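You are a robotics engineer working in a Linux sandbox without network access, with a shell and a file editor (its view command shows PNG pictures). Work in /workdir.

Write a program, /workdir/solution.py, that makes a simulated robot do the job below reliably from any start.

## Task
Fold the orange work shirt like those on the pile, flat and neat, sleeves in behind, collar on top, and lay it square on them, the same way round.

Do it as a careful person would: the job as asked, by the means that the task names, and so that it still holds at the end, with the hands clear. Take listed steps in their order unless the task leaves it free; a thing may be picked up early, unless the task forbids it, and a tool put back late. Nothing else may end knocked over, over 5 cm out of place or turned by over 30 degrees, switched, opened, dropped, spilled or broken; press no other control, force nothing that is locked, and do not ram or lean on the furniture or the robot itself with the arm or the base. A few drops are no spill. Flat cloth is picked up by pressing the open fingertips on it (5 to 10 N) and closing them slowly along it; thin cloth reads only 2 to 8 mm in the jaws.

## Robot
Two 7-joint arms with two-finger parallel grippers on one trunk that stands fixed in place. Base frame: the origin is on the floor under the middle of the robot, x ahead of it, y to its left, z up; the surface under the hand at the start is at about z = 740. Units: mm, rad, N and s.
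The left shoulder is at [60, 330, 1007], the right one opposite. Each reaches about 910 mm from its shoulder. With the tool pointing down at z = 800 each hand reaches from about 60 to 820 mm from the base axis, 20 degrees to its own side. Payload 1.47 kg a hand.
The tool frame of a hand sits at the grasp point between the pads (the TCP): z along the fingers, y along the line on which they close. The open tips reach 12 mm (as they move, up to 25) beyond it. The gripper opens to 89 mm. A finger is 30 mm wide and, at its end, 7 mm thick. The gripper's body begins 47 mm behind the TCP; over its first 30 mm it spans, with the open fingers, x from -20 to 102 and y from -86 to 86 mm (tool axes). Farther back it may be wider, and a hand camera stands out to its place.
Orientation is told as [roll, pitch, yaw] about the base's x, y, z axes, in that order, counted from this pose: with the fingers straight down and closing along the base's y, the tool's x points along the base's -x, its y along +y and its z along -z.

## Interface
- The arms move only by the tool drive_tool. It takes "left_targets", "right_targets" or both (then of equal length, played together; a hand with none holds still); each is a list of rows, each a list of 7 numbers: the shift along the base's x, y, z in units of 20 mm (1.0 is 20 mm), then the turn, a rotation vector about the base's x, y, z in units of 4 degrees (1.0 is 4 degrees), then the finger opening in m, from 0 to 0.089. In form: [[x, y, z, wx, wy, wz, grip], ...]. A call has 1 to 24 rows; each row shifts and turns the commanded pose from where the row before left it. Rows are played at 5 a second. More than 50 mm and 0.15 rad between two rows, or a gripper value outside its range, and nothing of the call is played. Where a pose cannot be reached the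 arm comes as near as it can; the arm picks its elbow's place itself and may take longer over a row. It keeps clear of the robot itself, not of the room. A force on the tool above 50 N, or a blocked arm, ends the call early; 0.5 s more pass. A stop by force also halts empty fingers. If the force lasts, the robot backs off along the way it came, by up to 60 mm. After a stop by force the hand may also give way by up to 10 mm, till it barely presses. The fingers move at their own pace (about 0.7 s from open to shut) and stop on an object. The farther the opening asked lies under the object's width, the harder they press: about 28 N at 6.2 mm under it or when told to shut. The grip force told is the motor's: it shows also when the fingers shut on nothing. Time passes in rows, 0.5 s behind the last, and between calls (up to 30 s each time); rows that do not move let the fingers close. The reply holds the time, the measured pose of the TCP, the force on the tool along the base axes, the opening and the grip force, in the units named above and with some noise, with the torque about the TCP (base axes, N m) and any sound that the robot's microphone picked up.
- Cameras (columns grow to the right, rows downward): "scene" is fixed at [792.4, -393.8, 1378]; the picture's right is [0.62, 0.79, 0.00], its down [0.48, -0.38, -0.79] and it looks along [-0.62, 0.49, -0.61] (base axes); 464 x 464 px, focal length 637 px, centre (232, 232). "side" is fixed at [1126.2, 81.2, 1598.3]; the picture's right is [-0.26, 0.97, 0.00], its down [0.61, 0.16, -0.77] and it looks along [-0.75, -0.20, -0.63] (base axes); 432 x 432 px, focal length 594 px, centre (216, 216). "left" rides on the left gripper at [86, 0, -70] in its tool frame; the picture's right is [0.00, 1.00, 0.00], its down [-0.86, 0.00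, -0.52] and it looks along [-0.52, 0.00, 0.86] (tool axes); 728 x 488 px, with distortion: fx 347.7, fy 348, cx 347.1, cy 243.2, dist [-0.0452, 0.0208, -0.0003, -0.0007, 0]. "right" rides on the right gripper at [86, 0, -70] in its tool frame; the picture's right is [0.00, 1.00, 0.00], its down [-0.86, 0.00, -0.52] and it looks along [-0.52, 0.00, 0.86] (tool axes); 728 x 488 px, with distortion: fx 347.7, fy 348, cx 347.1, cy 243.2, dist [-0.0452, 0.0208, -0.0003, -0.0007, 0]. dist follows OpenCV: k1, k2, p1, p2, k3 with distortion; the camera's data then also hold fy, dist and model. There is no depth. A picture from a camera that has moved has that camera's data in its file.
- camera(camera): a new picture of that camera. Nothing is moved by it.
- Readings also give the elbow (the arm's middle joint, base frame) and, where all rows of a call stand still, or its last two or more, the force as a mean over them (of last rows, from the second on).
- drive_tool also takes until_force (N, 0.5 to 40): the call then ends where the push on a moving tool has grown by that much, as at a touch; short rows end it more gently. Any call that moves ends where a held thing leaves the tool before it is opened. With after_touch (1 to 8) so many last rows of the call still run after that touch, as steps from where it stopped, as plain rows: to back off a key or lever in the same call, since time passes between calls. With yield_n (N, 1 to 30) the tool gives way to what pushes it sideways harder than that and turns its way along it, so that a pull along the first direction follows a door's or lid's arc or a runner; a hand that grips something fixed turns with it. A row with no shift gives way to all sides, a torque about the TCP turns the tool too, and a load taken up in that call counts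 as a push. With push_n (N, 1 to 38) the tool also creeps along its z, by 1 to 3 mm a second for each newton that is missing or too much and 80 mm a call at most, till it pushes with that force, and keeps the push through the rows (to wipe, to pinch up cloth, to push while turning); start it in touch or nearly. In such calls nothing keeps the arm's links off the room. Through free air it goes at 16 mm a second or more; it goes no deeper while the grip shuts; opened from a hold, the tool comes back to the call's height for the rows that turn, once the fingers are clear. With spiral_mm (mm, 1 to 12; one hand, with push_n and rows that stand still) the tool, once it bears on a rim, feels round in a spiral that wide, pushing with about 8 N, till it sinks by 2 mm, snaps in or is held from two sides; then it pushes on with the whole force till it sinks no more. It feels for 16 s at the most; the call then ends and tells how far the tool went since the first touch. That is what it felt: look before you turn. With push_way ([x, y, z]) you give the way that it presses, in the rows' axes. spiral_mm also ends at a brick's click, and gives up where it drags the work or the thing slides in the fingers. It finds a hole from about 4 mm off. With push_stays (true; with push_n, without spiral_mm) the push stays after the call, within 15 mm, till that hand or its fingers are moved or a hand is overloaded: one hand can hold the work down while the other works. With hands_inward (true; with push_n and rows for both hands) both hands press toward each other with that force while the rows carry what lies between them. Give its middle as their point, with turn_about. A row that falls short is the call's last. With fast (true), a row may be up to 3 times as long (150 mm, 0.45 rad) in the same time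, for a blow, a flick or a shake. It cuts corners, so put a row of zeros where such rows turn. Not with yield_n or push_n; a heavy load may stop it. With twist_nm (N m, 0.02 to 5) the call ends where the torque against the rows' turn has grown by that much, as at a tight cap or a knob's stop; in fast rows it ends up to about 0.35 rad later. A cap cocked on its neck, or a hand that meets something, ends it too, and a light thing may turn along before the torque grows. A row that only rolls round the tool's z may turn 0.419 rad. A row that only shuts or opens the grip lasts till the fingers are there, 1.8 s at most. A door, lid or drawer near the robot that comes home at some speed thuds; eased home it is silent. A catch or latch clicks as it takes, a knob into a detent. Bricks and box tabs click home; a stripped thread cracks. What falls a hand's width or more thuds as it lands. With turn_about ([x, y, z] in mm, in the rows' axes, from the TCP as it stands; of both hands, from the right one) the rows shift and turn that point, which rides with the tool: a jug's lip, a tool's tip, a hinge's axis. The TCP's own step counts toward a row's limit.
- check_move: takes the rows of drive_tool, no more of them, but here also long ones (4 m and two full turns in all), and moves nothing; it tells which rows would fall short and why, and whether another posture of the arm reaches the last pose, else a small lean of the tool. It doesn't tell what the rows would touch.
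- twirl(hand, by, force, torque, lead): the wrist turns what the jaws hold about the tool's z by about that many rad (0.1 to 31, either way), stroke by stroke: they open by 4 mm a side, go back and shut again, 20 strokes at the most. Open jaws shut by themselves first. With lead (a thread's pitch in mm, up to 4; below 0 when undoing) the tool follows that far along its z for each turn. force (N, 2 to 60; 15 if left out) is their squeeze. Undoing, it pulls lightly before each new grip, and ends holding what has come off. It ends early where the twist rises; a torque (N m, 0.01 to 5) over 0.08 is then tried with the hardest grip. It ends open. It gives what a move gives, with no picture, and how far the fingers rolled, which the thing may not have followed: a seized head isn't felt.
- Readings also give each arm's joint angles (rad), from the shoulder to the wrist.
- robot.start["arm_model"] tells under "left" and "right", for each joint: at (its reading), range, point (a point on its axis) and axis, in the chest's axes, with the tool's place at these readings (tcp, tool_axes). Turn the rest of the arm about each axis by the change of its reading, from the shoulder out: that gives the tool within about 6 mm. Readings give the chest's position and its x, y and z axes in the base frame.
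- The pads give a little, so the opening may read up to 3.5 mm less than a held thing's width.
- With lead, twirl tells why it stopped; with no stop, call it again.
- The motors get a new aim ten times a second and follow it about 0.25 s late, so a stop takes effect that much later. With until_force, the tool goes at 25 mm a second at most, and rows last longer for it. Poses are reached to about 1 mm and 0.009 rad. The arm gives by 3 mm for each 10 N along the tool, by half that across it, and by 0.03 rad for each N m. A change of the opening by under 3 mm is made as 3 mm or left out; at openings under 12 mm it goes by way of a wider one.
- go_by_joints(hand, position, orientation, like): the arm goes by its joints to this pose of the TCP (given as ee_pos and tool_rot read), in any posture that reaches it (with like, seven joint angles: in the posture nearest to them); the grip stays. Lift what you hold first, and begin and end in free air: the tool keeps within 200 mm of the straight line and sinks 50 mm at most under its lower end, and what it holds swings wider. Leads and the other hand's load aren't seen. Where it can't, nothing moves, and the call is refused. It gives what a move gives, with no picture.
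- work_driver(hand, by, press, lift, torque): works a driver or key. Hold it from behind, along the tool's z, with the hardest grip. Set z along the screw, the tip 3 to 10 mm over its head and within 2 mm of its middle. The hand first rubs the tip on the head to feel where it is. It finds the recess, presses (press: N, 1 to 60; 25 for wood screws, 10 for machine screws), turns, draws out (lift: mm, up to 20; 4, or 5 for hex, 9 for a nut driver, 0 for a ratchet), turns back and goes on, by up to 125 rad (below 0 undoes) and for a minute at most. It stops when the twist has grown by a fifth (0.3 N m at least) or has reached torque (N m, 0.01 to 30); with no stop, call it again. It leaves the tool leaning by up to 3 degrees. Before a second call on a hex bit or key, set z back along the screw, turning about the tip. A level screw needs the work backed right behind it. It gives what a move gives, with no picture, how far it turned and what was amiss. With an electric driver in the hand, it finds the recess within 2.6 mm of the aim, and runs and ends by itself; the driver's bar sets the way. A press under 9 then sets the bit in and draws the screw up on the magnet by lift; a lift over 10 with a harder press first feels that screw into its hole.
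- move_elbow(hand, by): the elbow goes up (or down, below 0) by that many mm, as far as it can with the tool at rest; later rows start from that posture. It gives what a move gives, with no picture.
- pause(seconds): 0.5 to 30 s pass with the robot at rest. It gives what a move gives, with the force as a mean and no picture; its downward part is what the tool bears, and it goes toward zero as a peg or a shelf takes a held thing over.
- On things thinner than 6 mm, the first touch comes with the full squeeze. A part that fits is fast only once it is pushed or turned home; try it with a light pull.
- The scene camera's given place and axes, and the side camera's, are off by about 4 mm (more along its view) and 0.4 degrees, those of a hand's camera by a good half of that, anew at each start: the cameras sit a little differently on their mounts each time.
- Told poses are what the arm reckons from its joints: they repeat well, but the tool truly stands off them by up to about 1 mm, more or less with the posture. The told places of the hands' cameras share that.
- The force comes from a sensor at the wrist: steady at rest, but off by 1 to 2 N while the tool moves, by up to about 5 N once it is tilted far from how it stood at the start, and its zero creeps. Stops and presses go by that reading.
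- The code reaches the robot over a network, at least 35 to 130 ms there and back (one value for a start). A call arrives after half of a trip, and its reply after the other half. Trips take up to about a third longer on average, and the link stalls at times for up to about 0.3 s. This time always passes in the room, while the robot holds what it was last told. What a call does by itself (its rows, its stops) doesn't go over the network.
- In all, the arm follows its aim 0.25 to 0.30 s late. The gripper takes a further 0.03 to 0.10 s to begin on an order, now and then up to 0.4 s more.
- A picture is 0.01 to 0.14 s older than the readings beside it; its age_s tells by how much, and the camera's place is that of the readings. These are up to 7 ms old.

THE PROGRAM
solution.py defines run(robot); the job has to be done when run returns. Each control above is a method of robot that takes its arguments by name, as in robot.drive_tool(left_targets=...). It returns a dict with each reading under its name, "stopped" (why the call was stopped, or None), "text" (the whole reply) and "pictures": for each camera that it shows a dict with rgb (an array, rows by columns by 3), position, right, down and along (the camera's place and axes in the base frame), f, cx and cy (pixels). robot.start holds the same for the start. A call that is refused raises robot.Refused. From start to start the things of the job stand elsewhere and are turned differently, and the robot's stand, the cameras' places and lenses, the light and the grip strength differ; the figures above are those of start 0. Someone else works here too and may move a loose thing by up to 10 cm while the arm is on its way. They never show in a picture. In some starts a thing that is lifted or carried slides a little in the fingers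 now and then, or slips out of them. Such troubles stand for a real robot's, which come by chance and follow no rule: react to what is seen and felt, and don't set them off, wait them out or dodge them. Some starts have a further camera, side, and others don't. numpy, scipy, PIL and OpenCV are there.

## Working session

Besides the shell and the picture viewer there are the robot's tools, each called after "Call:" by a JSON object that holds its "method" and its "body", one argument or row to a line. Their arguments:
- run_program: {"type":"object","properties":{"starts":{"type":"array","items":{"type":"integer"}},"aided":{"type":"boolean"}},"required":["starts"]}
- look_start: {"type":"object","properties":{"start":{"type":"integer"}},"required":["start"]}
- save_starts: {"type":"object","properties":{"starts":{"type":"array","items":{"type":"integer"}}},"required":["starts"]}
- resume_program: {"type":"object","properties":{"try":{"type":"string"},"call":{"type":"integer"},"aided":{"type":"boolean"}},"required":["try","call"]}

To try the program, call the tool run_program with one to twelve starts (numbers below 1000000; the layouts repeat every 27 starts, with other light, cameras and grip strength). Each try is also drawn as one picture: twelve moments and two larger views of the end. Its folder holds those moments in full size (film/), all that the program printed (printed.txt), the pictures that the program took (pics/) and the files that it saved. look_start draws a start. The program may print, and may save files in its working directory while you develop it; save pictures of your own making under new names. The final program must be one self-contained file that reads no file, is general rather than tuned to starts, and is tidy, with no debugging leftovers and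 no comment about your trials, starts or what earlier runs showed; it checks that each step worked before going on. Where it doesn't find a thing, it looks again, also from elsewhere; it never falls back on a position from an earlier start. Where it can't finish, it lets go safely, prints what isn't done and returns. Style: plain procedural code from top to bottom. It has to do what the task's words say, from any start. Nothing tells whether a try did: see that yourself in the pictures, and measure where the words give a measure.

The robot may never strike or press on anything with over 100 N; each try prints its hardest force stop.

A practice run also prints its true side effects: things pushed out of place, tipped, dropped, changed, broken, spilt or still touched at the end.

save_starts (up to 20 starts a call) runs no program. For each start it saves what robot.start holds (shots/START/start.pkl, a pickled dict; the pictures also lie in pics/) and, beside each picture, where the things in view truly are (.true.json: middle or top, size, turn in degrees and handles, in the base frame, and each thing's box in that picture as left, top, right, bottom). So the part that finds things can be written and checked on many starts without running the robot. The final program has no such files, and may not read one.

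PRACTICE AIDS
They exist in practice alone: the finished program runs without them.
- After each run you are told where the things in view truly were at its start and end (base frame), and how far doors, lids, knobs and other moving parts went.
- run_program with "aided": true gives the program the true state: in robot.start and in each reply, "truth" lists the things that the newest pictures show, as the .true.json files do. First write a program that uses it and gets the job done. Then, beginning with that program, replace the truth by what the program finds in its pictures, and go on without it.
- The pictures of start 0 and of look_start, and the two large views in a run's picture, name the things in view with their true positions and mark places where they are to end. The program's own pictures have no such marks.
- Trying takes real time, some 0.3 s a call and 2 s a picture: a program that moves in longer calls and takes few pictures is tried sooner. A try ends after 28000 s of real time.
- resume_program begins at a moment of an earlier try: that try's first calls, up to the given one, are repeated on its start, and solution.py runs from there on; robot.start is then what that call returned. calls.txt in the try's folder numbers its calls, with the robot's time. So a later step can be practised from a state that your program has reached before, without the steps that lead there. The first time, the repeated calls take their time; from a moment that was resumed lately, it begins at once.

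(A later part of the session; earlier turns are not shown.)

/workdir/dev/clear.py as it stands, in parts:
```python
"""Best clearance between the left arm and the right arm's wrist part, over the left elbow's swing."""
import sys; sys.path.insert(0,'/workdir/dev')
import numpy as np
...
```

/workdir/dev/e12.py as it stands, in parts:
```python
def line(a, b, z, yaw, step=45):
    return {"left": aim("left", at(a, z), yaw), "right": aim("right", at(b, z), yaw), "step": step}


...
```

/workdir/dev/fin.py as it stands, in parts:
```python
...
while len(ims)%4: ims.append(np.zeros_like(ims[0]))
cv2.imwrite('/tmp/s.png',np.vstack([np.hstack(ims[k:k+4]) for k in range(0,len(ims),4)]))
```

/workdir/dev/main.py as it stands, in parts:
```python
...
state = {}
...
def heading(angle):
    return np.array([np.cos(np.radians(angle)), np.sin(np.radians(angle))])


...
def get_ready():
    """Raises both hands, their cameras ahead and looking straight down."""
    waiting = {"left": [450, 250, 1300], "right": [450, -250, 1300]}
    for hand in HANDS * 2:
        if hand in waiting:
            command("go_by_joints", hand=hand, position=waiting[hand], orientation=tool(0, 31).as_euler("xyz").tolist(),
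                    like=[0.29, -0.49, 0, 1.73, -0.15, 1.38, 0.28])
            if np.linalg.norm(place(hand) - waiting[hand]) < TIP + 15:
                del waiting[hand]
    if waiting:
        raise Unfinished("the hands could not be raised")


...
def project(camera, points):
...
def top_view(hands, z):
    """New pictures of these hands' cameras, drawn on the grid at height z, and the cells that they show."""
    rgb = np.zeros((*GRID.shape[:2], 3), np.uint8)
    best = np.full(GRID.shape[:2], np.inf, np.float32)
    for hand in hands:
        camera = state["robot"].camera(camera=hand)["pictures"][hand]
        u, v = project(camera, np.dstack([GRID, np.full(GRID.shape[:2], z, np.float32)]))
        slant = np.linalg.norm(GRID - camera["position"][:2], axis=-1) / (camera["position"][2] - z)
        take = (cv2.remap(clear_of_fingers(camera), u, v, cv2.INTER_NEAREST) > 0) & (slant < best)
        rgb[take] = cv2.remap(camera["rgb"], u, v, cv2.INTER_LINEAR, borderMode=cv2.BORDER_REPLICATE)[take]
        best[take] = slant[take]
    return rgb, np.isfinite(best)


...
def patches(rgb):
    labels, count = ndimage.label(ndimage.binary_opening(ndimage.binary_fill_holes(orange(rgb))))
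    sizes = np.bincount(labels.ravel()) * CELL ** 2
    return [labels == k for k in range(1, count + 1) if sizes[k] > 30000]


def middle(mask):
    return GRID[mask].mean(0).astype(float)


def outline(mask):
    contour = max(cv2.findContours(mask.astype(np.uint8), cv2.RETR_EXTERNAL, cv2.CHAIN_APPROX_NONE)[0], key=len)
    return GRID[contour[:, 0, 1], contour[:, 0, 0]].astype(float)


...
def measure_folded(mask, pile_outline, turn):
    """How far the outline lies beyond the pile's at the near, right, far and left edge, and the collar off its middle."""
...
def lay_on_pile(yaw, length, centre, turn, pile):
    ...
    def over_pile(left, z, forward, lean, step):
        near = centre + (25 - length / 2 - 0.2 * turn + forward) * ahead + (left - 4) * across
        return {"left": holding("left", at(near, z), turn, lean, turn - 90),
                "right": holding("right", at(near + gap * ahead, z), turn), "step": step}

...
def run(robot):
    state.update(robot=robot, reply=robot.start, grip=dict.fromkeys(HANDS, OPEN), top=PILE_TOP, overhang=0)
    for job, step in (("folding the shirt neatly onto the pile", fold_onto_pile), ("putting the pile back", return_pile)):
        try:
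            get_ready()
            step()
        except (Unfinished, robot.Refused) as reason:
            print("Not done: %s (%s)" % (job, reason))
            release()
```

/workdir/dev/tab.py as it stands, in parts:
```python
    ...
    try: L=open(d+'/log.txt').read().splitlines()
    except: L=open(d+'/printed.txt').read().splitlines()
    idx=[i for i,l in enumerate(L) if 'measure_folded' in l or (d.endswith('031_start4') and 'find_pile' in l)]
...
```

```bash
cd /workdir && cat > dev/fin2.py <<'E'
"""From a run's own pictures: the last view of the folded shirt, and how it lay against the pile's outline."""
import sys,glob,json,cv2,numpy as np
sys.path.insert(0,'/workdir/dev')
import main as m
from PIL import Image
class R:
    def camera(self,camera): return {"pictures":{camera:self.cam}}
def load(f):
    c={k:(np.array(v) if isinstance(v,list) else v) for k,v in json.load(open(f[:-3]+'json')).items()}
    c['rgb']=np.array(Image.open(f).convert('RGB')); return c
def view(f,z):
    r=R(); r.cam=load(f); m.state['robot']=r
    rgb,_=m.top_view(['right'],z)
    mask=min(m.patches(rgb),key=lambda k:np.linalg.norm(m.middle(k)-r.cam['position'][:2]))
    e=m.outline(mask); t=(cv2.minAreaRect(e.astype(np.float32))[2]+45)%90-45
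    ax=np.array([m.heading(t),m.heading(t+90)]); lo,hi=(e@ax.T).min(0),(e@ax.T).max(0)
    return r.cam,mask,(lo+hi)/2@ax,t,hi-lo
def draw(cam,z,c,t,sz,name):
    S=1.1
    a,b=np.meshgrid(np.arange(215,-215,-1/S),np.arange(175,-175,-1/S),indexing='ij')
    P3=np.dstack([c[0]+a*np.cos(np.radians(t))-b*np.sin(np.radians(t)),c[1]+a*np.sin(np.radians(t))+b*np.cos(np.radians(t)),np.full(a.shape,z)])
    u,v=m.project(cam,P3); o=cv2.remap(cam['rgb'][...,::-1].copy(),u,v,cv2.INTER_CUBIC)
    P=lambda a,b:(int((175-b)*S),int((215-a)*S))
    if sz is not None:
        for sa in (-1,1):
            for q in np.arange(-sz[1]/2,sz[1]/2,10): cv2.circle(o,P(sa*sz[0]/2,q),1,(255,0,0),-1)
            for q in np.arange(-sz[0]/2,sz[0]/2,10): cv2.circle(o,P(q,sa*sz[1]/2),1,(255,0,0),-1)
        cv2.line(o,P(215,0),P(150,0),(255,0,0),1)
    cv2.putText(o,name,(5,15),0,.5,(255,0,0),1)
    return o
A,B=[],[]
for d in sys.argv[1:]:
    F=[f for f in sorted(glob.glob(d+'/pics/*.png')) if not f.split('/')[-1].startswith('000') and ('left' in f or 'right' in f)]
    L=[i for i,f in enumerate(F) if 'left' in f.split('/')[-1]]
    try:
        j=len(L)-1
        while L[j]-L[j-1]==2: j-=1
        _,pm,c,t,sz=view(F[L[j]-1],791); cam,fm,_,_,fs=view(F[L[-1]+3],809)
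        beyond,off,cw=m.measure_folded(fm,m.outline(pm),t)
        cam2,_,c2,t2,es=view(F[-1],809)
        print("%-16s pile %s shirt %s end %s beyond[near,right,far,left] %s collar off %.0f"%(d.split('/')[-1],sz.round(),fs.round(),es.round(),beyond.round(),off),open(d+'/printed.txt').read().strip()[-150:] if 'Not done' in open(d+'/printed.txt').read() else '')
        A.append(draw(cam,809,c,t,sz,d.split('/')[-1])); B.append(draw(cam2,809,c2,t2,None,d.split('/')[-1]+' end'))
    except Exception as e: print(d,'??',repr(e),open(d+'/printed.txt').read()[-200:])
for ims,out in ((A,'/tmp/s.png'),(B,'/tmp/e.png')):
    while len(ims)%4: ims.append(np.zeros_like(ims[0]))
    cv2.imwrite(out,np.vstack([np.hstack(ims[k:k+4]) for k in range(0,len(ims),4)]))
E
python3 dev/fin2.py runs/050_*; cp dev/main.py solution.py; python3 -m pyflakes solution.py 2>&1 | head
```

```text
050_start162     pile [359. 286.] shirt [367. 291.] end [366. 291.] beyond[near,right,far,left] [-2.  1. 10.  6.] collar off -7 
050_start163     pile [353. 280.] shirt [368. 288.] end [369. 289.] beyond[near,right,far,left] [ 6.  9. 10.  0.] collar off 1 
050_start164     pile [354. 281.] shirt [382. 292.] end [382. 291.] beyond[near,right,far,left] [15.  5. 14.  9.] collar off -3 
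050_start165     pile [355. 281.] shirt [375. 288.] end [375. 288.] beyond[near,right,far,left] [ 7.  7. 14.  2.] collar off -0 
050_start166     pile [355. 281.] shirt [374. 285.] end [373. 286.] beyond[near,right,far,left] [ 5.  1. 14.  3.] collar off -1 
050_start167     pile [355. 282.] shirt [377. 286.] end [376. 286.] beyond[near,right,far,left] [ 9.  1. 14.  3.] collar off 1 
050_start168     pile [356. 283.] shirt [384. 293.] end [384. 293.] beyond[near,right,far,left] [17.  6. 10.  4.] collar off 0 
050_start169     pile [352. 280.] shirt [366. 287.] end [366. 287.] beyond[near,right,far,left] [ 3.  6. 12.  3.] collar off -4 
050_start170     pile [353. 282.] shirt [361. 290.] end [362. 290.] beyond[near,right,far,left] [1. 4. 8. 5.] collar off 2 
050_start171     pile [355. 282.] shirt [368. 289.] end [368. 289.] beyond[near,right,far,left] [-2.  5. 14.  3.] collar off -4 
050_start185     pile [352. 278.] shirt [378. 283.] end [382. 282.] beyond[near,right,far,left] [13.  4. 13.  3.] collar off 4 
050_start201     pile [357. 283.] shirt [365. 295.] end [366. 294.] beyond[near,right,far,left] [5. 9. 4. 2.] collar off 0 
python3.13: No module named pyflakes
```

```bash
cd /workdir && cat shots/0/pics/*right*.true.json 2>/dev/null | head -c 2500; echo; grep "truth own" runs/050_start16[2348]/log.txt | awk -F: '{print $1, $2}' | grep -E "top 8[2-4]" | cut -c1-260; cat dev/reg.py | head -50
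```

```text
{"time_s": 0.0, "things": [{"name": "orange work shirt", "centre": [408.0, -37.0, 759.0], "corners": [[658.0, -172.0, 743.0], [509.0, 172.0, 743.0], [235.0, 124.0, 786.0], [330.0, -261.0, 770.0]], "top_z": 806.0, "own_corners": [[287.0, 182.0, 742.0], [366.0, -258.0, 745.0], [527.0, -197.0, 741.0], [391.0, 163.0, 741.0]], "lies_open": 0.37, "neck": [518.0, -38.0, 742.0], "box": [359, -17, 736, 292]}, {"name": "folded orange work shirt", "centre": [506.0, -603.0, 789.0], "size": [286.0, 372.0, 20.0], "yaw": -84.0, "tilt": 0, "foot_top_z": [779.0, 799.0], "box": [-44, -18, 210, 327]}, {"name": "folded orange work shirt", "centre": [515.0, -589.0, 769.0], "size": [286.0, 372.0, 20.0], "yaw": -83.0, "tilt": 0, "foot_top_z": [756.0, 781.0], "box": [88, -15, 221, 303]}, {"name": "folded orange work shirt", "centre": [511.0, -597.0, 749.0], "size": [286.0, 372.0, 20.0], "yaw": -85.0, "tilt": 0, "foot_top_z": [736.0, 762.0], "box": [107, -15, 210, 237]}]}
runs/050_start162/log.txt    truth own [[622, -208, 800], [615, -264, 803], [558, -166, 800], [539, -244, 806]] neck [680.0, -239.0, 800.0] top 846.0 corners [[670, -99, 824], [342, -84, 820], [341, -350, 828], [670, -374, 804]]
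runs/050_start162/log.txt    truth own [[617, -566, 800], [618, -623, 803], [547, -534, 800], [540, -615, 805]] neck [678.0, -589.0, 800.0] top 845.0 corners [[689, -724, 804], [648, -450, 822], [321, -487, 820], [359, -750, 827]]
runs/050_start163/log.txt    truth own [[663, -209, 800], [660, -287, 800], [591, -178, 800], [591, -291, 809]] neck [713.0, -237.0, 800.0] top 833.0 corners [[701, -93, 811], [370, -91, 817], [365, -359, 829], [696, -383, 810]]
runs/050_start163/log.txt    truth own [[656, -569, 800], [677, -644, 800], [577, -563, 800], [613, -670, 809]] neck [712.0, -579.0, 800.0] top 833.0 corners [[743, -723, 810], [653, -447, 811], [340, -553, 815], [421, -806, 828]]
runs/050_start164/log.txt    truth own [[608, -222, 803], [597, -276, 804], [563, -171, 800], [560, -282, 811]] neck [683.0, -231.0, 801.0] top 838.0 corners [[673, -88, 807], [329, -80, 823], [321, -340, 823], [663, -376, 814]]
runs/050_start164/log.txt    truth own [[569, -532, 803], [557, -585, 804], [525, -480, 800], [520, -590, 811]] neck [645.0, -542.0, 801.0] top 838.0 corners [[637, -399, 806], [292, -386, 823], [280, -645, 824], [623, -685, 814]]
runs/050_start168/log.txt    truth own [[619, -206, 800], [612, -279, 804], [558, -172, 800], [549, -284, 808]] neck [679.0, -231.0, 800.0] top 836.0 corners [[663, -85, 808], [334, -86, 818], [320, -345, 807], [663, -378, 807]]
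runs/050_start168/log.txt    truth own [[601, -457, 800], [613, -529, 804], [534, -439, 800], [553, -550, 808]] neck [667.0, -466.0, 800.0] top 835.0 corners [[687, -613, 807], [615, -329, 807], [296, -411, 818], [346, -665, 807]]
import sys,re,ast,glob,cv2,numpy as np
sys.path.insert(0,'/workdir/dev')
import main as M
from main import *
def geo(mask):
    edge = outline(mask)
    corner = extreme(edge, heading(60))
    crease = edge[(edge[:, 0] < corner[0] - 30) & (edge[:, 0] > corner[0] - 380) & (edge[:, 1] > corner[1] - 70)]
    inward = -unit([1, np.polyfit(crease[:, 0], crease[:, 1], 1)[0]])
    up = left_of(inward)
    corner = corner + (crease.mean(0) - corner) @ up * up
    local = (edge - corner) @ np.array([up, inward]).T
    sides = [local[np.abs(local[:, 1] - centre) < 62] for centre in (168, 168 + COLLAR_WIDTH)]
    far, near = (extreme(side, [1, tilt], 2) for side, tilt in zip(sides, (-0.1, 0.1)))
    return dict(cre=angle_of(-inward),line=far[1]-68,L=far[0],dL=near[0]-far[0],cw=near[1]-far[1]),corner,np.array([up,inward])
R=[]
for d in sys.argv[1:]:
    L=open(d+'/log.txt').read().splitlines()
    idx=[i for i,l in enumerate(L) if 'measure_folded' in l]
    if not idx: continue
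    i=idx[0]
    k=[j for j,l in enumerate(L[:i]) if 'measure_half' in l][-1]
    v=int([l for l in L[:k] if l.strip().startswith('view')][-1].split()[1])
    rgb=cv2.imread(d+'/top_%02d.png'%v)[...,::-1]
    mask=max([m for m in patches(rgb) if middle(m)[1]>0],key=np.sum)
    g,corner,ax=geo(mask)
    sp=ast.literal_eval(L[k].split('->')[1].strip())[0]
    A,B=((np.array(sp[h])-corner)@ax.T for h in HANDS)
    g.update(Ai=A[1],Bu=B[0])
    fp=ast.literal_eval([l for l in L[:k] if 'find_pile ->' in l][-1].split('->')[1].strip())
    g.update(px=fp[0][0],py=fp[0][1],pt=fp[1])
    mf=ast.literal_eval(L[i].split('->')[1].strip())
    g.update(bn=mf[0][0],br=mf[0][1],bf=mf[0][2],bl=mf[0][3],coff=mf[1])
    # outline of the fold in the pile's frame
    v=int([l for l in L[:i] if l.strip().startswith('view')][-1].split()[1])
    own=[l for l in L[:i] if 'truth own' in l]; pile=[l for l in L[:i] if 'truth pile' in l]
    if own:
        m=re.match(r'\s*truth own (\[\[.*?\]\]) neck (\[.*?\]) top (\S+) corners (\[\[.*\]\])',own[-1])
        o,n,c=(np.array(ast.literal_eval(m.group(q)),float) for q in (1,2,4))
        m2=re.match(r'\s*truth pile (\[.*?\]) (\S+)',pile[-1]); p=np.array(ast.literal_eval(m2.group(1))); t=np.radians(float(m2.group(2)))
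        Rm=np.array([[np.cos(t),np.sin(t)],[-np.sin(t),np.cos(t)]])
        loc=lambda a:((a[...,:2]-p[:2])@Rm.T)
        cs=sorted(loc(c).tolist(),key=lambda q:(q[0]>0,q[1]))
        g.update(nr=cs[0][0],nl=cs[1][0],fr=cs[2][0],fl=cs[3][0],neck=loc(n)[0],necky=loc(n)[1],top=float(m.group(3)),ex=p[0]-fp[0][0],et=np.degrees(t)-fp[1])
    g['name']=d[5:]
    R.append(g)
keys=[k for k in max(R,key=len) if k!='name']
print('%-14s'%'',*['%5s'%k for k in keys])
for g in sorted(R,key=lambda g:g['line']): print('%-14s'%g['name'],*['%5.*f'%(1 if k in('cre','et') else 0,g[k]) if k in g else '     ' for k in keys])
import pickle; pickle.dump(R,open('/tmp/R.pkl','wb'))
```

```bash
cd /workdir && sed -i 's/near = centre + (25 - length \/ 2/near = centre + (28 - length \/ 2/' dev/main.py && grep -n "near = centre" dev/main.py && cp dev/main.py solution.py && cp dev/main.py dev/main_051.py
```

```text
590:        near = centre + (28 - length / 2 - 0.2 * turn + forward) * ahead + (left - 4) * across
```

Call:
{"method": "run_program", "body": {
  "starts": [2008,2011,2012,2013,2014,2015,2016,2018,2019,2020,2022,2024]
}}

```text
start 2008: the program ran to its end; ended at 154 s after 85 calls; force stops 0; side effects: none; picture: runs/051_start2008/film.png
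truly, at the start (base frame, mm): orange work shirt middle [463.0, 65.0, 759.0], its own corners (two of the hem, then the upper outer ends) [[358.0, 292.0, 742.0], [404.0, -153.0, 745.0], [569.0, -104.0, 741.0], [460.0, 265.0, 741.0]], the middle of its top edge [572.0, 55.0, 742.0], 37% lying open; folded orange work shirt middle [604.0, -431.0, 789.0], turned -90.0 degrees; folded orange work shirt middle [615.0, -424.0, 769.0], turned -89.0 degrees; folded orange work shirt middle [611.0, -433.0, 749.0], turned -92.0 degrees
truly, at the end (base frame, mm): orange work shirt middle [587.0, -429.0, 809.0], its own corners (two of the hem, then the upper outer ends) [[705.0, -405.0, 801.0], [699.0, -460.0, 804.0], [672.0, -368.0, 800.0], [640.0, -476.0, 808.0]], the middle of its top edge [781.0, -426.0, 801.0], 30% lying open; folded orange work shirt middle [601.0, -430.0, 789.0], turned -91.0 degrees

start 2011: the program ran to its end; ended at 158 s after 85 calls; force stops 0; side effects: none; picture: runs/051_start2011/film.png
truly, at the start (base frame, mm): orange work shirt middle [455.0, 110.0, 759.0], its own corners (two of the hem, then the upper outer ends) [[394.0, 352.0, 742.0], [357.0, -93.0, 745.0], [529.0, -75.0, 741.0], [489.0, 307.0, 741.0]], the middle of its top edge [561.0, 81.0, 742.0], 37% lying open; folded orange work shirt middle [559.0, -437.0, 789.0], turned -75.0 degrees
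truly, at the end (base frame, mm): orange work shirt middle [552.0, -446.0, 810.0], its own corners (two of the hem, then the upper outer ends) [[662.0, -390.0, 811.0], [693.0, -467.0, 802.0], [589.0, -379.0, 800.0], [634.0, -478.0, 806.0]], the middle of its top edge [731.0, -394.0, 801.0], 30% lying open; folded orange work shirt middle [565.0, -438.0, 789.0], turned -73.0 degrees

start 2012: the program ran to its end; ended at 162 s after 87 calls; force stops 0; side effects: none; picture: runs/051_start2012/film.png
truly, at the start (base frame, mm): orange work shirt middle [451.0, -83.0, 759.0], its own corners (two of the hem, then the upper outer ends) [[332.0, 137.0, 742.0], [407.0, -304.0, 745.0], [568.0, -244.0, 741.0], [436.0, 116.0, 741.0]], the middle of its top edge [561.0, -86.0, 742.0], 37% lying open; folded orange work shirt middle [454.0, -578.0, 789.0], turned -99.0 degrees; folded orange work shirt middle [466.0, -581.0, 769.0], turned -98.0 degrees; folded orange work shirt middle [459.0, -584.0, 749.0], turned -100.0 degrees
truly, at the end (base frame, mm): orange work shirt middle [444.0, -578.0, 810.0], its own corners (two of the hem, then the upper outer ends) [[584.0, -573.0, 800.0], [567.0, -628.0, 801.0], [520.0, -519.0, 800.0], [489.0, -611.0, 809.0]], the middle of its top edge [627.0, -606.0, 800.0], 29% lying open; folded orange work shirt middle [452.0, -579.0, 789.0], turned -99.0 degrees

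start 2013: the program ran to its end; ended at 173 s after 87 calls; force stops 0; side effects: none; picture: runs/051_start2013/film.png
truly, at the start (base frame, mm): orange work shirt middle [420.0, 57.0, 759.0], its own corners (two of the hem, then the upper outer ends) [[302.0, 277.0, 742.0], [376.0, -164.0, 745.0], [537.0, -104.0, 741.0], [405.0, 256.0, 741.0]], the middle of its top edge [530.0, 54.0, 742.0], 36% lying open
truly, at the end (base frame, mm): orange work shirt middle [481.0, -484.0, 809.0], its own corners (two of the hem, then the upper outer ends) [[610.0, -452.0, 800.0], [607.0, -515.0, 802.0], [534.0, -424.0, 800.0], [548.0, -515.0, 806.0]], the middle of its top edge [666.0, -467.0, 800.0], 29% lying open

start 2014: the program ran to its end; ended at 158 s after 85 calls; force stops 0; side effects: none; picture: runs/051_start2014/film.png
truly, at the start (base frame, mm): orange work shirt middle [446.0, 63.0, 759.0], its own corners (two of the hem, then the upper outer ends) [[347.0, 292.0, 742.0], [382.0, -153.0, 745.0], [549.0, -108.0, 741.0], [448.0, 263.0, 741.0]], the middle of its top edge [555.0, 51.0, 742.0], 37% lying open; folded orange work shirt middle [484.0, -460.0, 789.0], turned -94.0 degrees; folded orange work shirt middle [497.0, -458.0, 769.0], turned -93.0 degrees; folded orange work shirt middle [490.0, -467.0, 749.0], turned -96.0 degrees
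truly, at the end (base frame, mm): orange work shirt middle [478.0, -468.0, 809.0], its own corners (two of the hem, then the upper outer ends) [[596.0, -454.0, 800.0], [605.0, -518.0, 803.0], [550.0, -410.0, 800.0], [523.0, -520.0, 807.0]], the middle of its top edge [666.0, -473.0, 801.0], 30% lying open; folded orange work shirt middle [485.0, -464.0, 789.0], turned -93.0 degrees

start 2015: the program ran to its end; ended at 156 s after 85 calls; force stops 0; side effects: none; picture: runs/051_start2015/film.png
truly, at the start (base frame, mm): orange work shirt middle [488.0, 48.0, 759.0], its own corners (two of the hem, then the upper outer ends) [[419.0, 288.0, 742.0], [396.0, -158.0, 745.0], [567.0, -135.0, 741.0], [516.0, 246.0, 741.0]], the middle of its top edge [594.0, 22.0, 742.0], 37% lying open; folded orange work shirt middle [473.0, -483.0, 789.0], turned -75.0 degrees; folded orange work shirt middle [479.0, -478.0, 769.0], turned -74.0 degrees
truly, at the end (base frame, mm): orange work shirt middle [467.0, -491.0, 810.0], its own corners (two of the hem, then the upper outer ends) [[579.0, -434.0, 801.0], [618.0, -515.0, 803.0], [511.0, -418.0, 800.0], [541.0, -526.0, 805.0]], the middle of its top edge [643.0, -436.0, 800.0], 30% lying open; folded orange work shirt middle [482.0, -485.0, 789.0], turned -73.0 degrees

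start 2016: the program ran to its end; ended at 152 s after 84 calls; force stops 0; side effects: none; picture: runs/051_start2016/film.png
truly, at the start (base frame, mm): orange work shirt middle [452.0, 96.0, 759.0], its own corners (two of the hem, then the upper outer ends) [[367.0, 331.0, 742.0], [374.0, -116.0, 745.0], [543.0, -81.0, 741.0], [466.0, 295.0, 741.0]], the middle of its top edge [559.0, 77.0, 742.0], 37% lying open
truly, at the end (base frame, mm): orange work shirt middle [522.0, -436.0, 810.0], its own corners (two of the hem, then the upper outer ends) [[644.0, -452.0, 807.0], [635.0, -525.0, 803.0], [586.0, -397.0, 800.0], [576.0, -502.0, 806.0]], the middle of its top edge [707.0, -477.0, 800.0], 30% lying open; folded orange work shirt middle [536.0, -437.0, 789.0], turned -103.0 degrees

start 2018: the program ran to its end; ended at 158 s after 84 calls; force stops 0; side effects: none; picture: runs/051_start2018/film.png
truly, at the start (base frame, mm): orange work shirt middle [458.0, -15.0, 759.0], its own corners (two of the hem, then the upper outer ends) [[403.0, 229.0, 742.0], [357.0, -216.0, 745.0], [528.0, -201.0, 741.0], [497.0, 181.0, 741.0]], the middle of its top edge [563.0, -47.0, 742.0], 37% lying open; folded orange work shirt middle [567.0, -546.0, 789.0], turned -103.0 degrees; folded orange work shirt middle [578.0, -545.0, 769.0], turned -102.0 degrees; folded orange work shirt middle [571.0, -547.0, 749.0], turned -104.0 degrees
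truly, at the end (base frame, mm): orange work shirt middle [559.0, -546.0, 810.0], its own corners (two of the hem, then the upper outer ends) [[696.0, -543.0, 800.0], [672.0, -616.0, 803.0], [638.0, -503.0, 800.0], [611.0, -579.0, 811.0]], the middle of its top edge [741.0, -586.0, 800.0], 29% lying open; folded orange work shirt middle [567.0, -547.0, 789.0], turned -103.0 degrees

start 2019: the program ran to its end; ended at 165 s after 88 calls; force stops 0; side effects: none; picture: runs/051_start2019/film.png
truly, at the start (base frame, mm): orange work shirt middle [452.0, 15.0, 759.0], its own corners (two of the hem, then the upper outer ends) [[318.0, 226.0, 742.0], [423.0, -208.0, 745.0], [580.0, -137.0, 741.0], [423.0, 213.0, 741.0]], the middle of its top edge [561.0, 21.0, 742.0], 37% lying open; folded orange work shirt middle [537.0, -502.0, 789.0], turned -96.0 degrees; folded orange work shirt middle [549.0, -502.0, 769.0], turned -95.0 degrees; folded orange work shirt middle [543.0, -510.0, 749.0], turned -98.0 degrees
truly, at the end (base frame, mm): orange work shirt middle [531.0, -496.0, 810.0], its own corners (two of the hem, then the upper outer ends) [[647.0, -502.0, 800.0], [650.0, -573.0, 804.0], [592.0, -453.0, 800.0], [590.0, -549.0, 814.0]], the middle of its top edge [719.0, -515.0, 801.0], 29% lying open; folded orange work shirt middle [542.0, -501.0, 789.0], turned -96.0 degrees

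start 2020: the program ran to its end; ended at 154 s after 83 calls; force stops 0; side effects: none; picture: runs/051_start2020/film.png
truly, at the start (base frame, mm): orange work shirt middle [361.0, 6.0, 759.0], its own corners (two of the hem, then the upper outer ends) [[270.0, 239.0, 742.0], [291.0, -208.0, 745.0], [458.0, -168.0, 741.0], [370.0, 206.0, 741.0]], the middle of its top edge [470.0, -9.0, 742.0], 37% lying open; folded orange work shirt middle [546.0, -483.0, 789.0], turned -105.0 degrees; folded orange work shirt middle [557.0, -480.0, 769.0], turned -104.0 degrees
truly, at the end (base frame, mm): orange work shirt middle [532.0, -483.0, 809.0], its own corners (two of the hem, then the upper outer ends) [[666.0, -501.0, 800.0], [648.0, -564.0, 801.0], [602.0, -443.0, 800.0], [568.0, -538.0, 811.0]], the middle of its top edge [713.0, -526.0, 800.0], 29% lying open; folded orange work shirt middle [544.0, -484.0, 789.0], turned -104.0 degrees

start 2022: the program ran to its end; ended at 174 s after 90 calls; force stops 0; side effects: none; picture: runs/051_start2022/film.png
truly, at the start (base frame, mm): orange work shirt middle [418.0, -77.0, 759.0], its own corners (two of the hem, then the upper outer ends) [[364.0, 167.0, 742.0], [314.0, -277.0, 745.0], [486.0, -264.0, 741.0], [458.0, 119.0, 741.0]], the middle of its top edge [522.0, -109.0, 742.0], 37% lying open; folded orange work shirt middle [534.0, -613.0, 789.0], turned -73.0 degrees; folded orange work shirt middle [540.0, -611.0, 769.0], turned -72.0 degrees; folded orange work shirt middle [537.0, -615.0, 749.0], turned -74.0 degrees
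truly, at the end (base frame, mm): orange work shirt middle [530.0, -622.0, 809.0], its own corners (two of the hem, then the upper outer ends) [[656.0, -555.0, 801.0], [688.0, -632.0, 800.0], [561.0, -554.0, 800.0], [591.0, -647.0, 813.0]], the middle of its top edge [701.0, -563.0, 800.0], 29% lying open; folded orange work shirt middle [537.0, -615.0, 789.0], turned -72.0 degrees

start 2024: the program ran to its end; ended at 157 s after 85 calls; force stops 0; side effects: none; picture: runs/051_start2024/film.png
truly, at the start (base frame, mm): orange work shirt middle [466.0, 96.0, 759.0], its own corners (two of the hem, then the upper outer ends) [[390.0, 334.0, 742.0], [382.0, -113.0, 745.0], [552.0, -84.0, 741.0], [488.0, 295.0, 741.0]], the middle of its top edge [573.0, 74.0, 742.0], 37% lying open; folded orange work shirt middle [600.0, -432.0, 789.0], turned -76.0 degrees; folded orange work shirt middle [607.0, -426.0, 769.0], turned -74.0 degrees
truly, at the end (base frame, mm): orange work shirt middle [594.0, -430.0, 810.0], its own corners (two of the hem, then the upper outer ends) [[713.0, -363.0, 800.0], [717.0, -416.0, 802.0], [639.0, -345.0, 800.0], [647.0, -437.0, 812.0]], the middle of its top edge [773.0, -376.0, 800.0], 30% lying open; folded orange work shirt middle [606.0, -429.0, 789.0], turned -74.0 degrees
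```

```bash
cd /workdir && python3 dev/fin2.py runs/051_*
```

```text
051_start2008    pile [351. 279.] shirt [373. 287.] end [377. 287.] beyond[near,right,far,left] [ 9.  4. 14.  6.] collar off -1 
051_start2011    pile [353. 280.] shirt [368. 288.] end [368. 289.] beyond[near,right,far,left] [ 6.  6. 14.  6.] collar off -6 
051_start2012    pile [355. 281.] shirt [369. 285.] end [368. 284.] beyond[near,right,far,left] [-1.  0. 16.  5.] collar off -4 
051_start2013    pile [357. 283.] shirt [377. 293.] end [376. 294.] beyond[near,right,far,left] [ 8.  8. 12.  4.] collar off -3 
051_start2014    pile [354. 282.] shirt [372. 290.] end [369. 291.] beyond[near,right,far,left] [ 0.  6. 16.  4.] collar off 0 
051_start2015    pile [356. 282.] shirt [373. 293.] end [375. 293.] beyond[near,right,far,left] [ 7.  8. 10.  6.] collar off -2 
051_start2016    pile [357. 284.] shirt [373. 293.] end [375. 294.] beyond[near,right,far,left] [ 5.  6. 12.  6.] collar off -3 
051_start2018    pile [354. 283.] shirt [374. 290.] end [374. 289.] beyond[near,right,far,left] [ 1.  2. 18.  5.] collar off -2 
051_start2019    pile [353. 281.] shirt [370. 290.] end [372. 290.] beyond[near,right,far,left] [ 4.  2. 14.  9.] collar off -3 
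051_start2020    pile [350. 279.] shirt [365. 289.] end [366. 288.] beyond[near,right,far,left] [ 2.  9. 13.  2.] collar off 1 
051_start2022    pile [354. 281.] shirt [363. 289.] end [362. 289.] beyond[near,right,far,left] [-1.  7. 12.  2.] collar off -2 
051_start2024    pile [352. 278.] shirt [370. 282.] end [371. 284.] beyond[near,right,far,left] [ 6. -2. 12.  6.] collar off -2 
```

View /tmp/s.png

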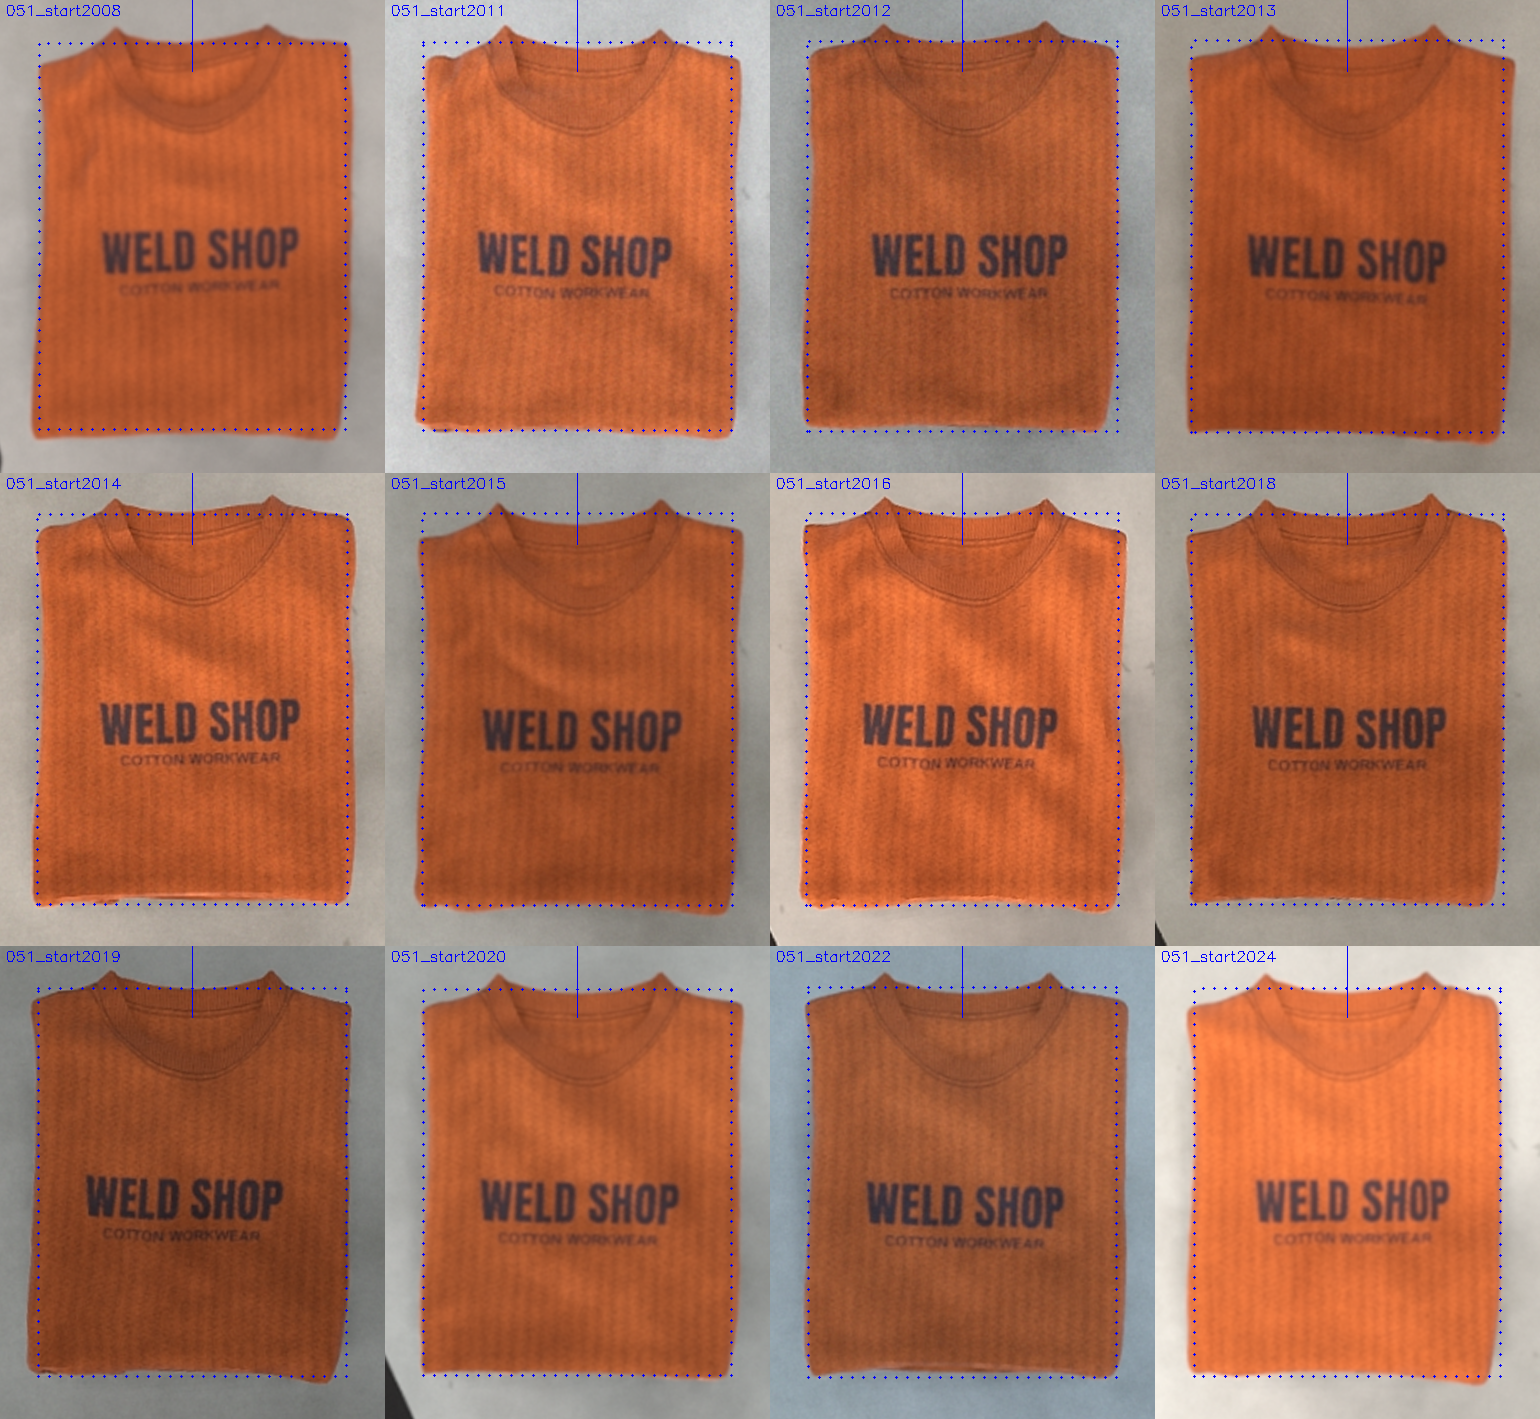

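View /workdir/runs/051_start2011/film.png

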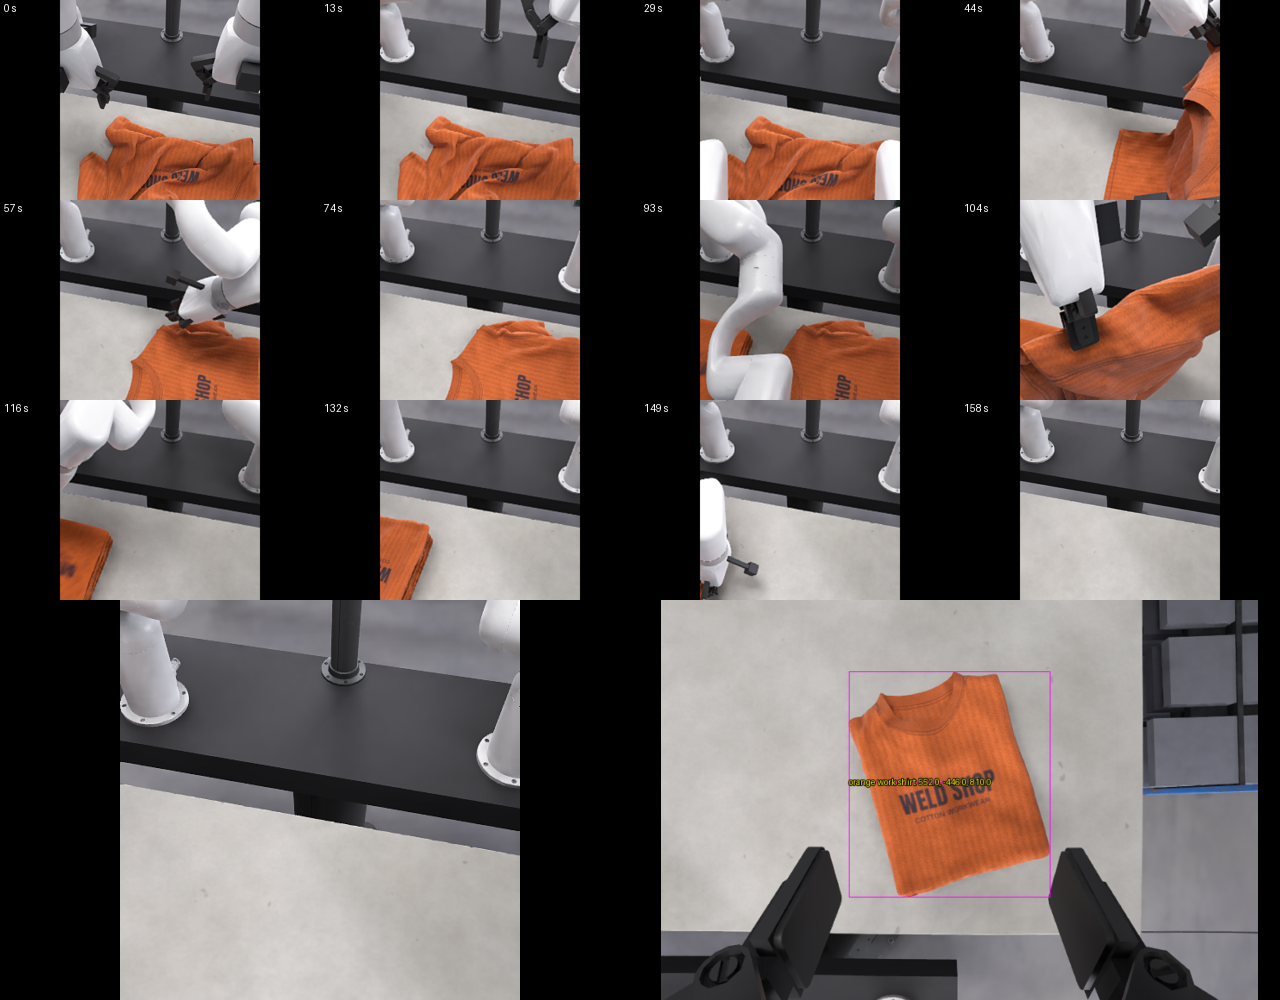

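Call:
{"method": "run_program", "body": {
  "starts": [5400,5401,5402,5403,5404,5406,5408,5411,5412,5419,5423,5425]
}}

```text
start 5400: the program ran to its end; ended at 163 s after 89 calls; force stops 0; side effects: none; picture: runs/052_start5400/film.png
truly, at the start (base frame, mm): orange work shirt middle [408.0, -37.0, 759.0], its own corners (two of the hem, then the upper outer ends) [[287.0, 182.0, 742.0], [366.0, -258.0, 745.0], [527.0, -197.0, 741.0], [391.0, 163.0, 741.0]], the middle of its top edge [518.0, -38.0, 742.0], 37% lying open; folded orange work shirt middle [506.0, -603.0, 789.0], turned -84.0 degrees; folded orange work shirt middle [515.0, -589.0, 769.0], turned -83.0 degrees; folded orange work shirt middle [511.0, -597.0, 749.0], turned -85.0 degrees
truly, at the end (base frame, mm): orange work shirt middle [499.0, -609.0, 809.0], its own corners (two of the hem, then the upper outer ends) [[626.0, -549.0, 802.0], [635.0, -634.0, 802.0], [557.0, -541.0, 800.0], [554.0, -653.0, 808.0]], the middle of its top edge [679.0, -583.0, 800.0], 29% lying open; folded orange work shirt middle [508.0, -606.0, 789.0], turned -83.0 degrees

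start 5401: the program ran to its end; ended at 154 s after 90 calls; force stops 0; side effects: none; picture: runs/052_start5401/film.png
truly, at the start (base frame, mm): orange work shirt middle [405.0, -105.0, 759.0], its own corners (two of the hem, then the upper outer ends) [[354.0, 140.0, 742.0], [298.0, -304.0, 745.0], [471.0, -293.0, 741.0], [448.0, 90.0, 741.0]], the middle of its top edge [509.0, -139.0, 742.0], 37% lying open; folded orange work shirt middle [546.0, -624.0, 789.0], turned -75.0 degrees; folded orange work shirt middle [552.0, -620.0, 769.0], turned -73.0 degrees; folded orange work shirt middle [549.0, -624.0, 749.0], turned -76.0 degrees
truly, at the end (base frame, mm): orange work shirt middle [549.0, -613.0, 810.0], its own corners (two of the hem, then the upper outer ends) [[658.0, -529.0, 800.0], [684.0, -601.0, 803.0], [610.0, -523.0, 800.0], [579.0, -629.0, 812.0]], the middle of its top edge [725.0, -555.0, 800.0], 29% lying open; folded orange work shirt middle [554.0, -616.0, 789.0], turned -74.0 degrees

start 5402: the program ran to its end; ended at 154 s after 88 calls; force stops 0; side effects: none; picture: runs/052_start5402/film.png
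truly, at the start (base frame, mm): orange work shirt middle [397.0, -33.0, 759.0], its own corners (two of the hem, then the upper outer ends) [[317.0, 204.0, 742.0], [316.0, -243.0, 745.0], [485.0, -211.0, 741.0], [415.0, 167.0, 741.0]], the middle of its top edge [504.0, -53.0, 742.0], 37% lying open; folded orange work shirt middle [469.0, -537.0, 789.0], turned -93.0 degrees; folded orange work shirt middle [482.0, -532.0, 769.0], turned -92.0 degrees; folded orange work shirt middle [475.0, -542.0, 749.0], turned -94.0 degrees
truly, at the end (base frame, mm): orange work shirt middle [454.0, -534.0, 809.0], its own corners (two of the hem, then the upper outer ends) [[600.0, -494.0, 801.0], [580.0, -571.0, 802.0], [528.0, -473.0, 800.0], [499.0, -588.0, 808.0]], the middle of its top edge [639.0, -542.0, 800.0], 29% lying open

start 5403: the program ran to its end; ended at 161 s after 86 calls; force stops 0; side effects: none; picture: runs/052_start5403/film.png
truly, at the start (base frame, mm): orange work shirt middle [433.0, 113.0, 759.0], its own corners (two of the hem, then the upper outer ends) [[395.0, 360.0, 742.0], [317.0, -80.0, 745.0], [489.0, -78.0, 741.0], [485.0, 306.0, 741.0]], the middle of its top edge [535.0, 74.0, 742.0], 37% lying open
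truly, at the end (base frame, mm): orange work shirt middle [515.0, -438.0, 809.0], its own corners (two of the hem, then the upper outer ends) [[630.0, -385.0, 800.0], [659.0, -448.0, 802.0], [572.0, -363.0, 800.0], [560.0, -454.0, 817.0]], the middle of its top edge [695.0, -389.0, 800.0], 29% lying open

start 5404: the program ran to its end; ended at 164 s after 91 calls; force stops 0; side effects: none; picture: runs/052_start5404/film.png
truly, at the start (base frame, mm): orange work shirt middle [457.0, -74.0, 759.0], its own corners (two of the hem, then the upper outer ends) [[415.0, 172.0, 742.0], [343.0, -269.0, 745.0], [515.0, -265.0, 741.0], [507.0, 119.0, 741.0]], the middle of its top edge [559.0, -112.0, 742.0], 37% lying open; folded orange work shirt middle [440.0, -601.0, 789.0], turned -85.0 degrees; folded orange work shirt middle [449.0, -588.0, 769.0], turned -84.0 degrees; folded orange work shirt middle [445.0, -597.0, 749.0], turned -87.0 degrees
truly, at the end (base frame, mm): orange work shirt middle [438.0, -610.0, 810.0], its own corners (two of the hem, then the upper outer ends) [[563.0, -586.0, 800.0], [585.0, -647.0, 800.0], [500.0, -543.0, 801.0], [488.0, -630.0, 807.0]], the middle of its top edge [620.0, -594.0, 800.0], 28% lying open; folded orange work shirt middle [441.0, -607.0, 789.0], turned -86.0 degrees

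start 5406: the program ran to its end; ended at 151 s after 88 calls; force stops 0; side effects: none; picture: runs/052_start5406/film.png
truly, at the start (base frame, mm): orange work shirt middle [421.0, 74.0, 759.0], its own corners (two of the hem, then the upper outer ends) [[362.0, 317.0, 742.0], [322.0, -128.0, 745.0], [494.0, -111.0, 741.0], [457.0, 271.0, 741.0]], the middle of its top edge [526.0, 44.0, 742.0], 37% lying open
truly, at the end (base frame, mm): orange work shirt middle [490.0, -508.0, 809.0], its own corners (two of the hem, then the upper outer ends) [[610.0, -465.0, 801.0], [636.0, -538.0, 801.0], [531.0, -447.0, 800.0], [550.0, -545.0, 806.0]], the middle of its top edge [670.0, -466.0, 800.0], 29% lying open; folded orange work shirt middle [501.0, -504.0, 789.0], turned -77.0 degrees

start 5408: the program ran to its end; ended at 163 s after 83 calls; force stops 0; side effects: none; picture: runs/052_start5408/film.png
truly, at the start (base frame, mm): orange work shirt middle [544.0, 87.0, 759.0], its own corners (two of the hem, then the upper outer ends) [[520.0, 336.0, 742.0], [418.0, -99.0, 745.0], [590.0, -106.0, 741.0], [607.0, 277.0, 741.0]], the middle of its top edge [644.0, 43.0, 742.0], 37% lying open; folded orange work shirt middle [570.0, -438.0, 789.0], turned -101.0 degrees; folded orange work shirt middle [582.0, -439.0, 769.0], turned -100.0 degrees; folded orange work shirt middle [575.0, -441.0, 749.0], turned -103.0 degrees
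truly, at the end (base frame, mm): orange work shirt middle [558.0, -437.0, 810.0], its own corners (two of the hem, then the upper outer ends) [[692.0, -435.0, 800.0], [670.0, -502.0, 804.0], [641.0, -387.0, 800.0], [600.0, -486.0, 812.0]], the middle of its top edge [739.0, -470.0, 800.0], 29% lying open; folded orange work shirt middle [569.0, -439.0, 789.0], turned -101.0 degrees

start 5411: the program ran to its end; ended at 161 s after 86 calls; force stops 0; side effects: none; picture: runs/052_start5411/film.png
truly, at the start (base frame, mm): orange work shirt middle [518.0, 26.0, 759.0], its own corners (two of the hem, then the upper outer ends) [[509.0, 275.0, 742.0], [381.0, -153.0, 745.0], [553.0, -170.0, 741.0], [593.0, 212.0, 741.0]], the middle of its top edge [616.0, -25.0, 742.0], 37% lying open
truly, at the end (base frame, mm): orange work shirt middle [502.0, -564.0, 809.0], its own corners (two of the hem, then the upper outer ends) [[627.0, -503.0, 801.0], [642.0, -576.0, 802.0], [537.0, -492.0, 800.0], [580.0, -594.0, 807.0]], the middle of its top edge [678.0, -514.0, 800.0], 29% lying open; folded orange work shirt middle [514.0, -559.0, 789.0], turned -73.0 degrees

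start 5412: the program ran to its end; ended at 155 s after 85 calls; force stops 0; side effects: none; picture: runs/052_start5412/film.png
truly, at the start (base frame, mm): orange work shirt middle [579.0, 85.0, 759.0], its own corners (two of the hem, then the upper outer ends) [[560.0, 335.0, 742.0], [448.0, -98.0, 745.0], [620.0, -110.0, 741.0], [646.0, 274.0, 741.0]], the middle of its top edge [677.0, 38.0, 742.0], 37% lying open; folded orange work shirt middle [601.0, -459.0, 789.0], turned -89.0 degrees; folded orange work shirt middle [611.0, -450.0, 769.0], turned -88.0 degrees; folded orange work shirt middle [608.0, -459.0, 749.0], turned -91.0 degrees
truly, at the end (base frame, mm): orange work shirt middle [595.0, -454.0, 809.0], its own corners (two of the hem, then the upper outer ends) [[734.0, -396.0, 800.0], [717.0, -472.0, 804.0], [689.0, -387.0, 800.0], [635.0, -503.0, 809.0]], the middle of its top edge [779.0, -451.0, 801.0], 29% lying open; folded orange work shirt middle [601.0, -458.0, 789.0], turned -91.0 degrees

start 5419: the program ran to its end; ended at 161 s after 86 calls; force stops 0; side effects: none; picture: runs/052_start5419/film.png
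truly, at the start (base frame, mm): orange work shirt middle [386.0, -1.0, 759.0], its own corners (two of the hem, then the upper outer ends) [[270.0, 221.0, 742.0], [339.0, -221.0, 745.0], [501.0, -163.0, 741.0], [373.0, 199.0, 741.0]], the middle of its top edge [496.0, -5.0, 742.0], 37% lying open; folded orange work shirt middle [530.0, -524.0, 789.0], turned -99.0 degrees; folded orange work shirt middle [542.0, -527.0, 769.0], turned -98.0 degrees; folded orange work shirt middle [535.0, -529.0, 749.0], turned -101.0 degrees
truly, at the end (base frame, mm): orange work shirt middle [527.0, -521.0, 810.0], its own corners (two of the hem, then the upper outer ends) [[655.0, -533.0, 800.0], [642.0, -612.0, 803.0], [587.0, -482.0, 800.0], [591.0, -585.0, 804.0]], the middle of its top edge [706.0, -550.0, 800.0], 29% lying open; folded orange work shirt middle [536.0, -524.0, 789.0], turned -99.0 degrees

start 5423: the program ran to its end; ended at 170 s after 89 calls; force stops 0; side effects: none; picture: runs/052_start5423/film.png
truly, at the start (base frame, mm): orange work shirt middle [508.0, -93.0, 759.0], its own corners (two of the hem, then the upper outer ends) [[370.0, 116.0, 742.0], [483.0, -316.0, 745.0], [639.0, -243.0, 741.0], [475.0, 105.0, 741.0]], the middle of its top edge [617.0, -85.0, 742.0], 37% lying open
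truly, at the end (base frame, mm): orange work shirt middle [620.0, -601.0, 809.0], its own corners (two of the hem, then the upper outer ends) [[762.0, -579.0, 801.0], [731.0, -640.0, 804.0], [704.0, -545.0, 800.0], [667.0, -647.0, 809.0]], the middle of its top edge [808.0, -625.0, 800.0], 29% lying open; folded orange work shirt middle [634.0, -603.0, 789.0], turned -97.0 degrees

start 5425: the program ran to its end; ended at 163 s after 91 calls; force stops 0; side effects: none; picture: runs/052_start5425/film.png
truly, at the start (base frame, mm): orange work shirt middle [510.0, -37.0, 759.0], its own corners (two of the hem, then the upper outer ends) [[500.0, 213.0, 742.0], [372.0, -216.0, 745.0], [543.0, -233.0, 741.0], [584.0, 148.0, 741.0]], the middle of its top edge [607.0, -88.0, 742.0], 37% lying open; folded orange work shirt middle [429.0, -570.0, 789.0], turned -94.0 degrees; folded orange work shirt middle [441.0, -567.0, 769.0], turned -93.0 degrees; folded orange work shirt middle [435.0, -576.0, 749.0], turned -96.0 degrees
truly, at the end (base frame, mm): orange work shirt middle [416.0, -582.0, 810.0], its own corners (two of the hem, then the upper outer ends) [[545.0, -558.0, 800.0], [525.0, -613.0, 807.0], [486.0, -523.0, 800.0], [468.0, -625.0, 820.0]], the middle of its top edge [606.0, -589.0, 801.0], 29% lying open; folded orange work shirt middle [430.0, -575.0, 789.0], turned -93.0 degrees
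```

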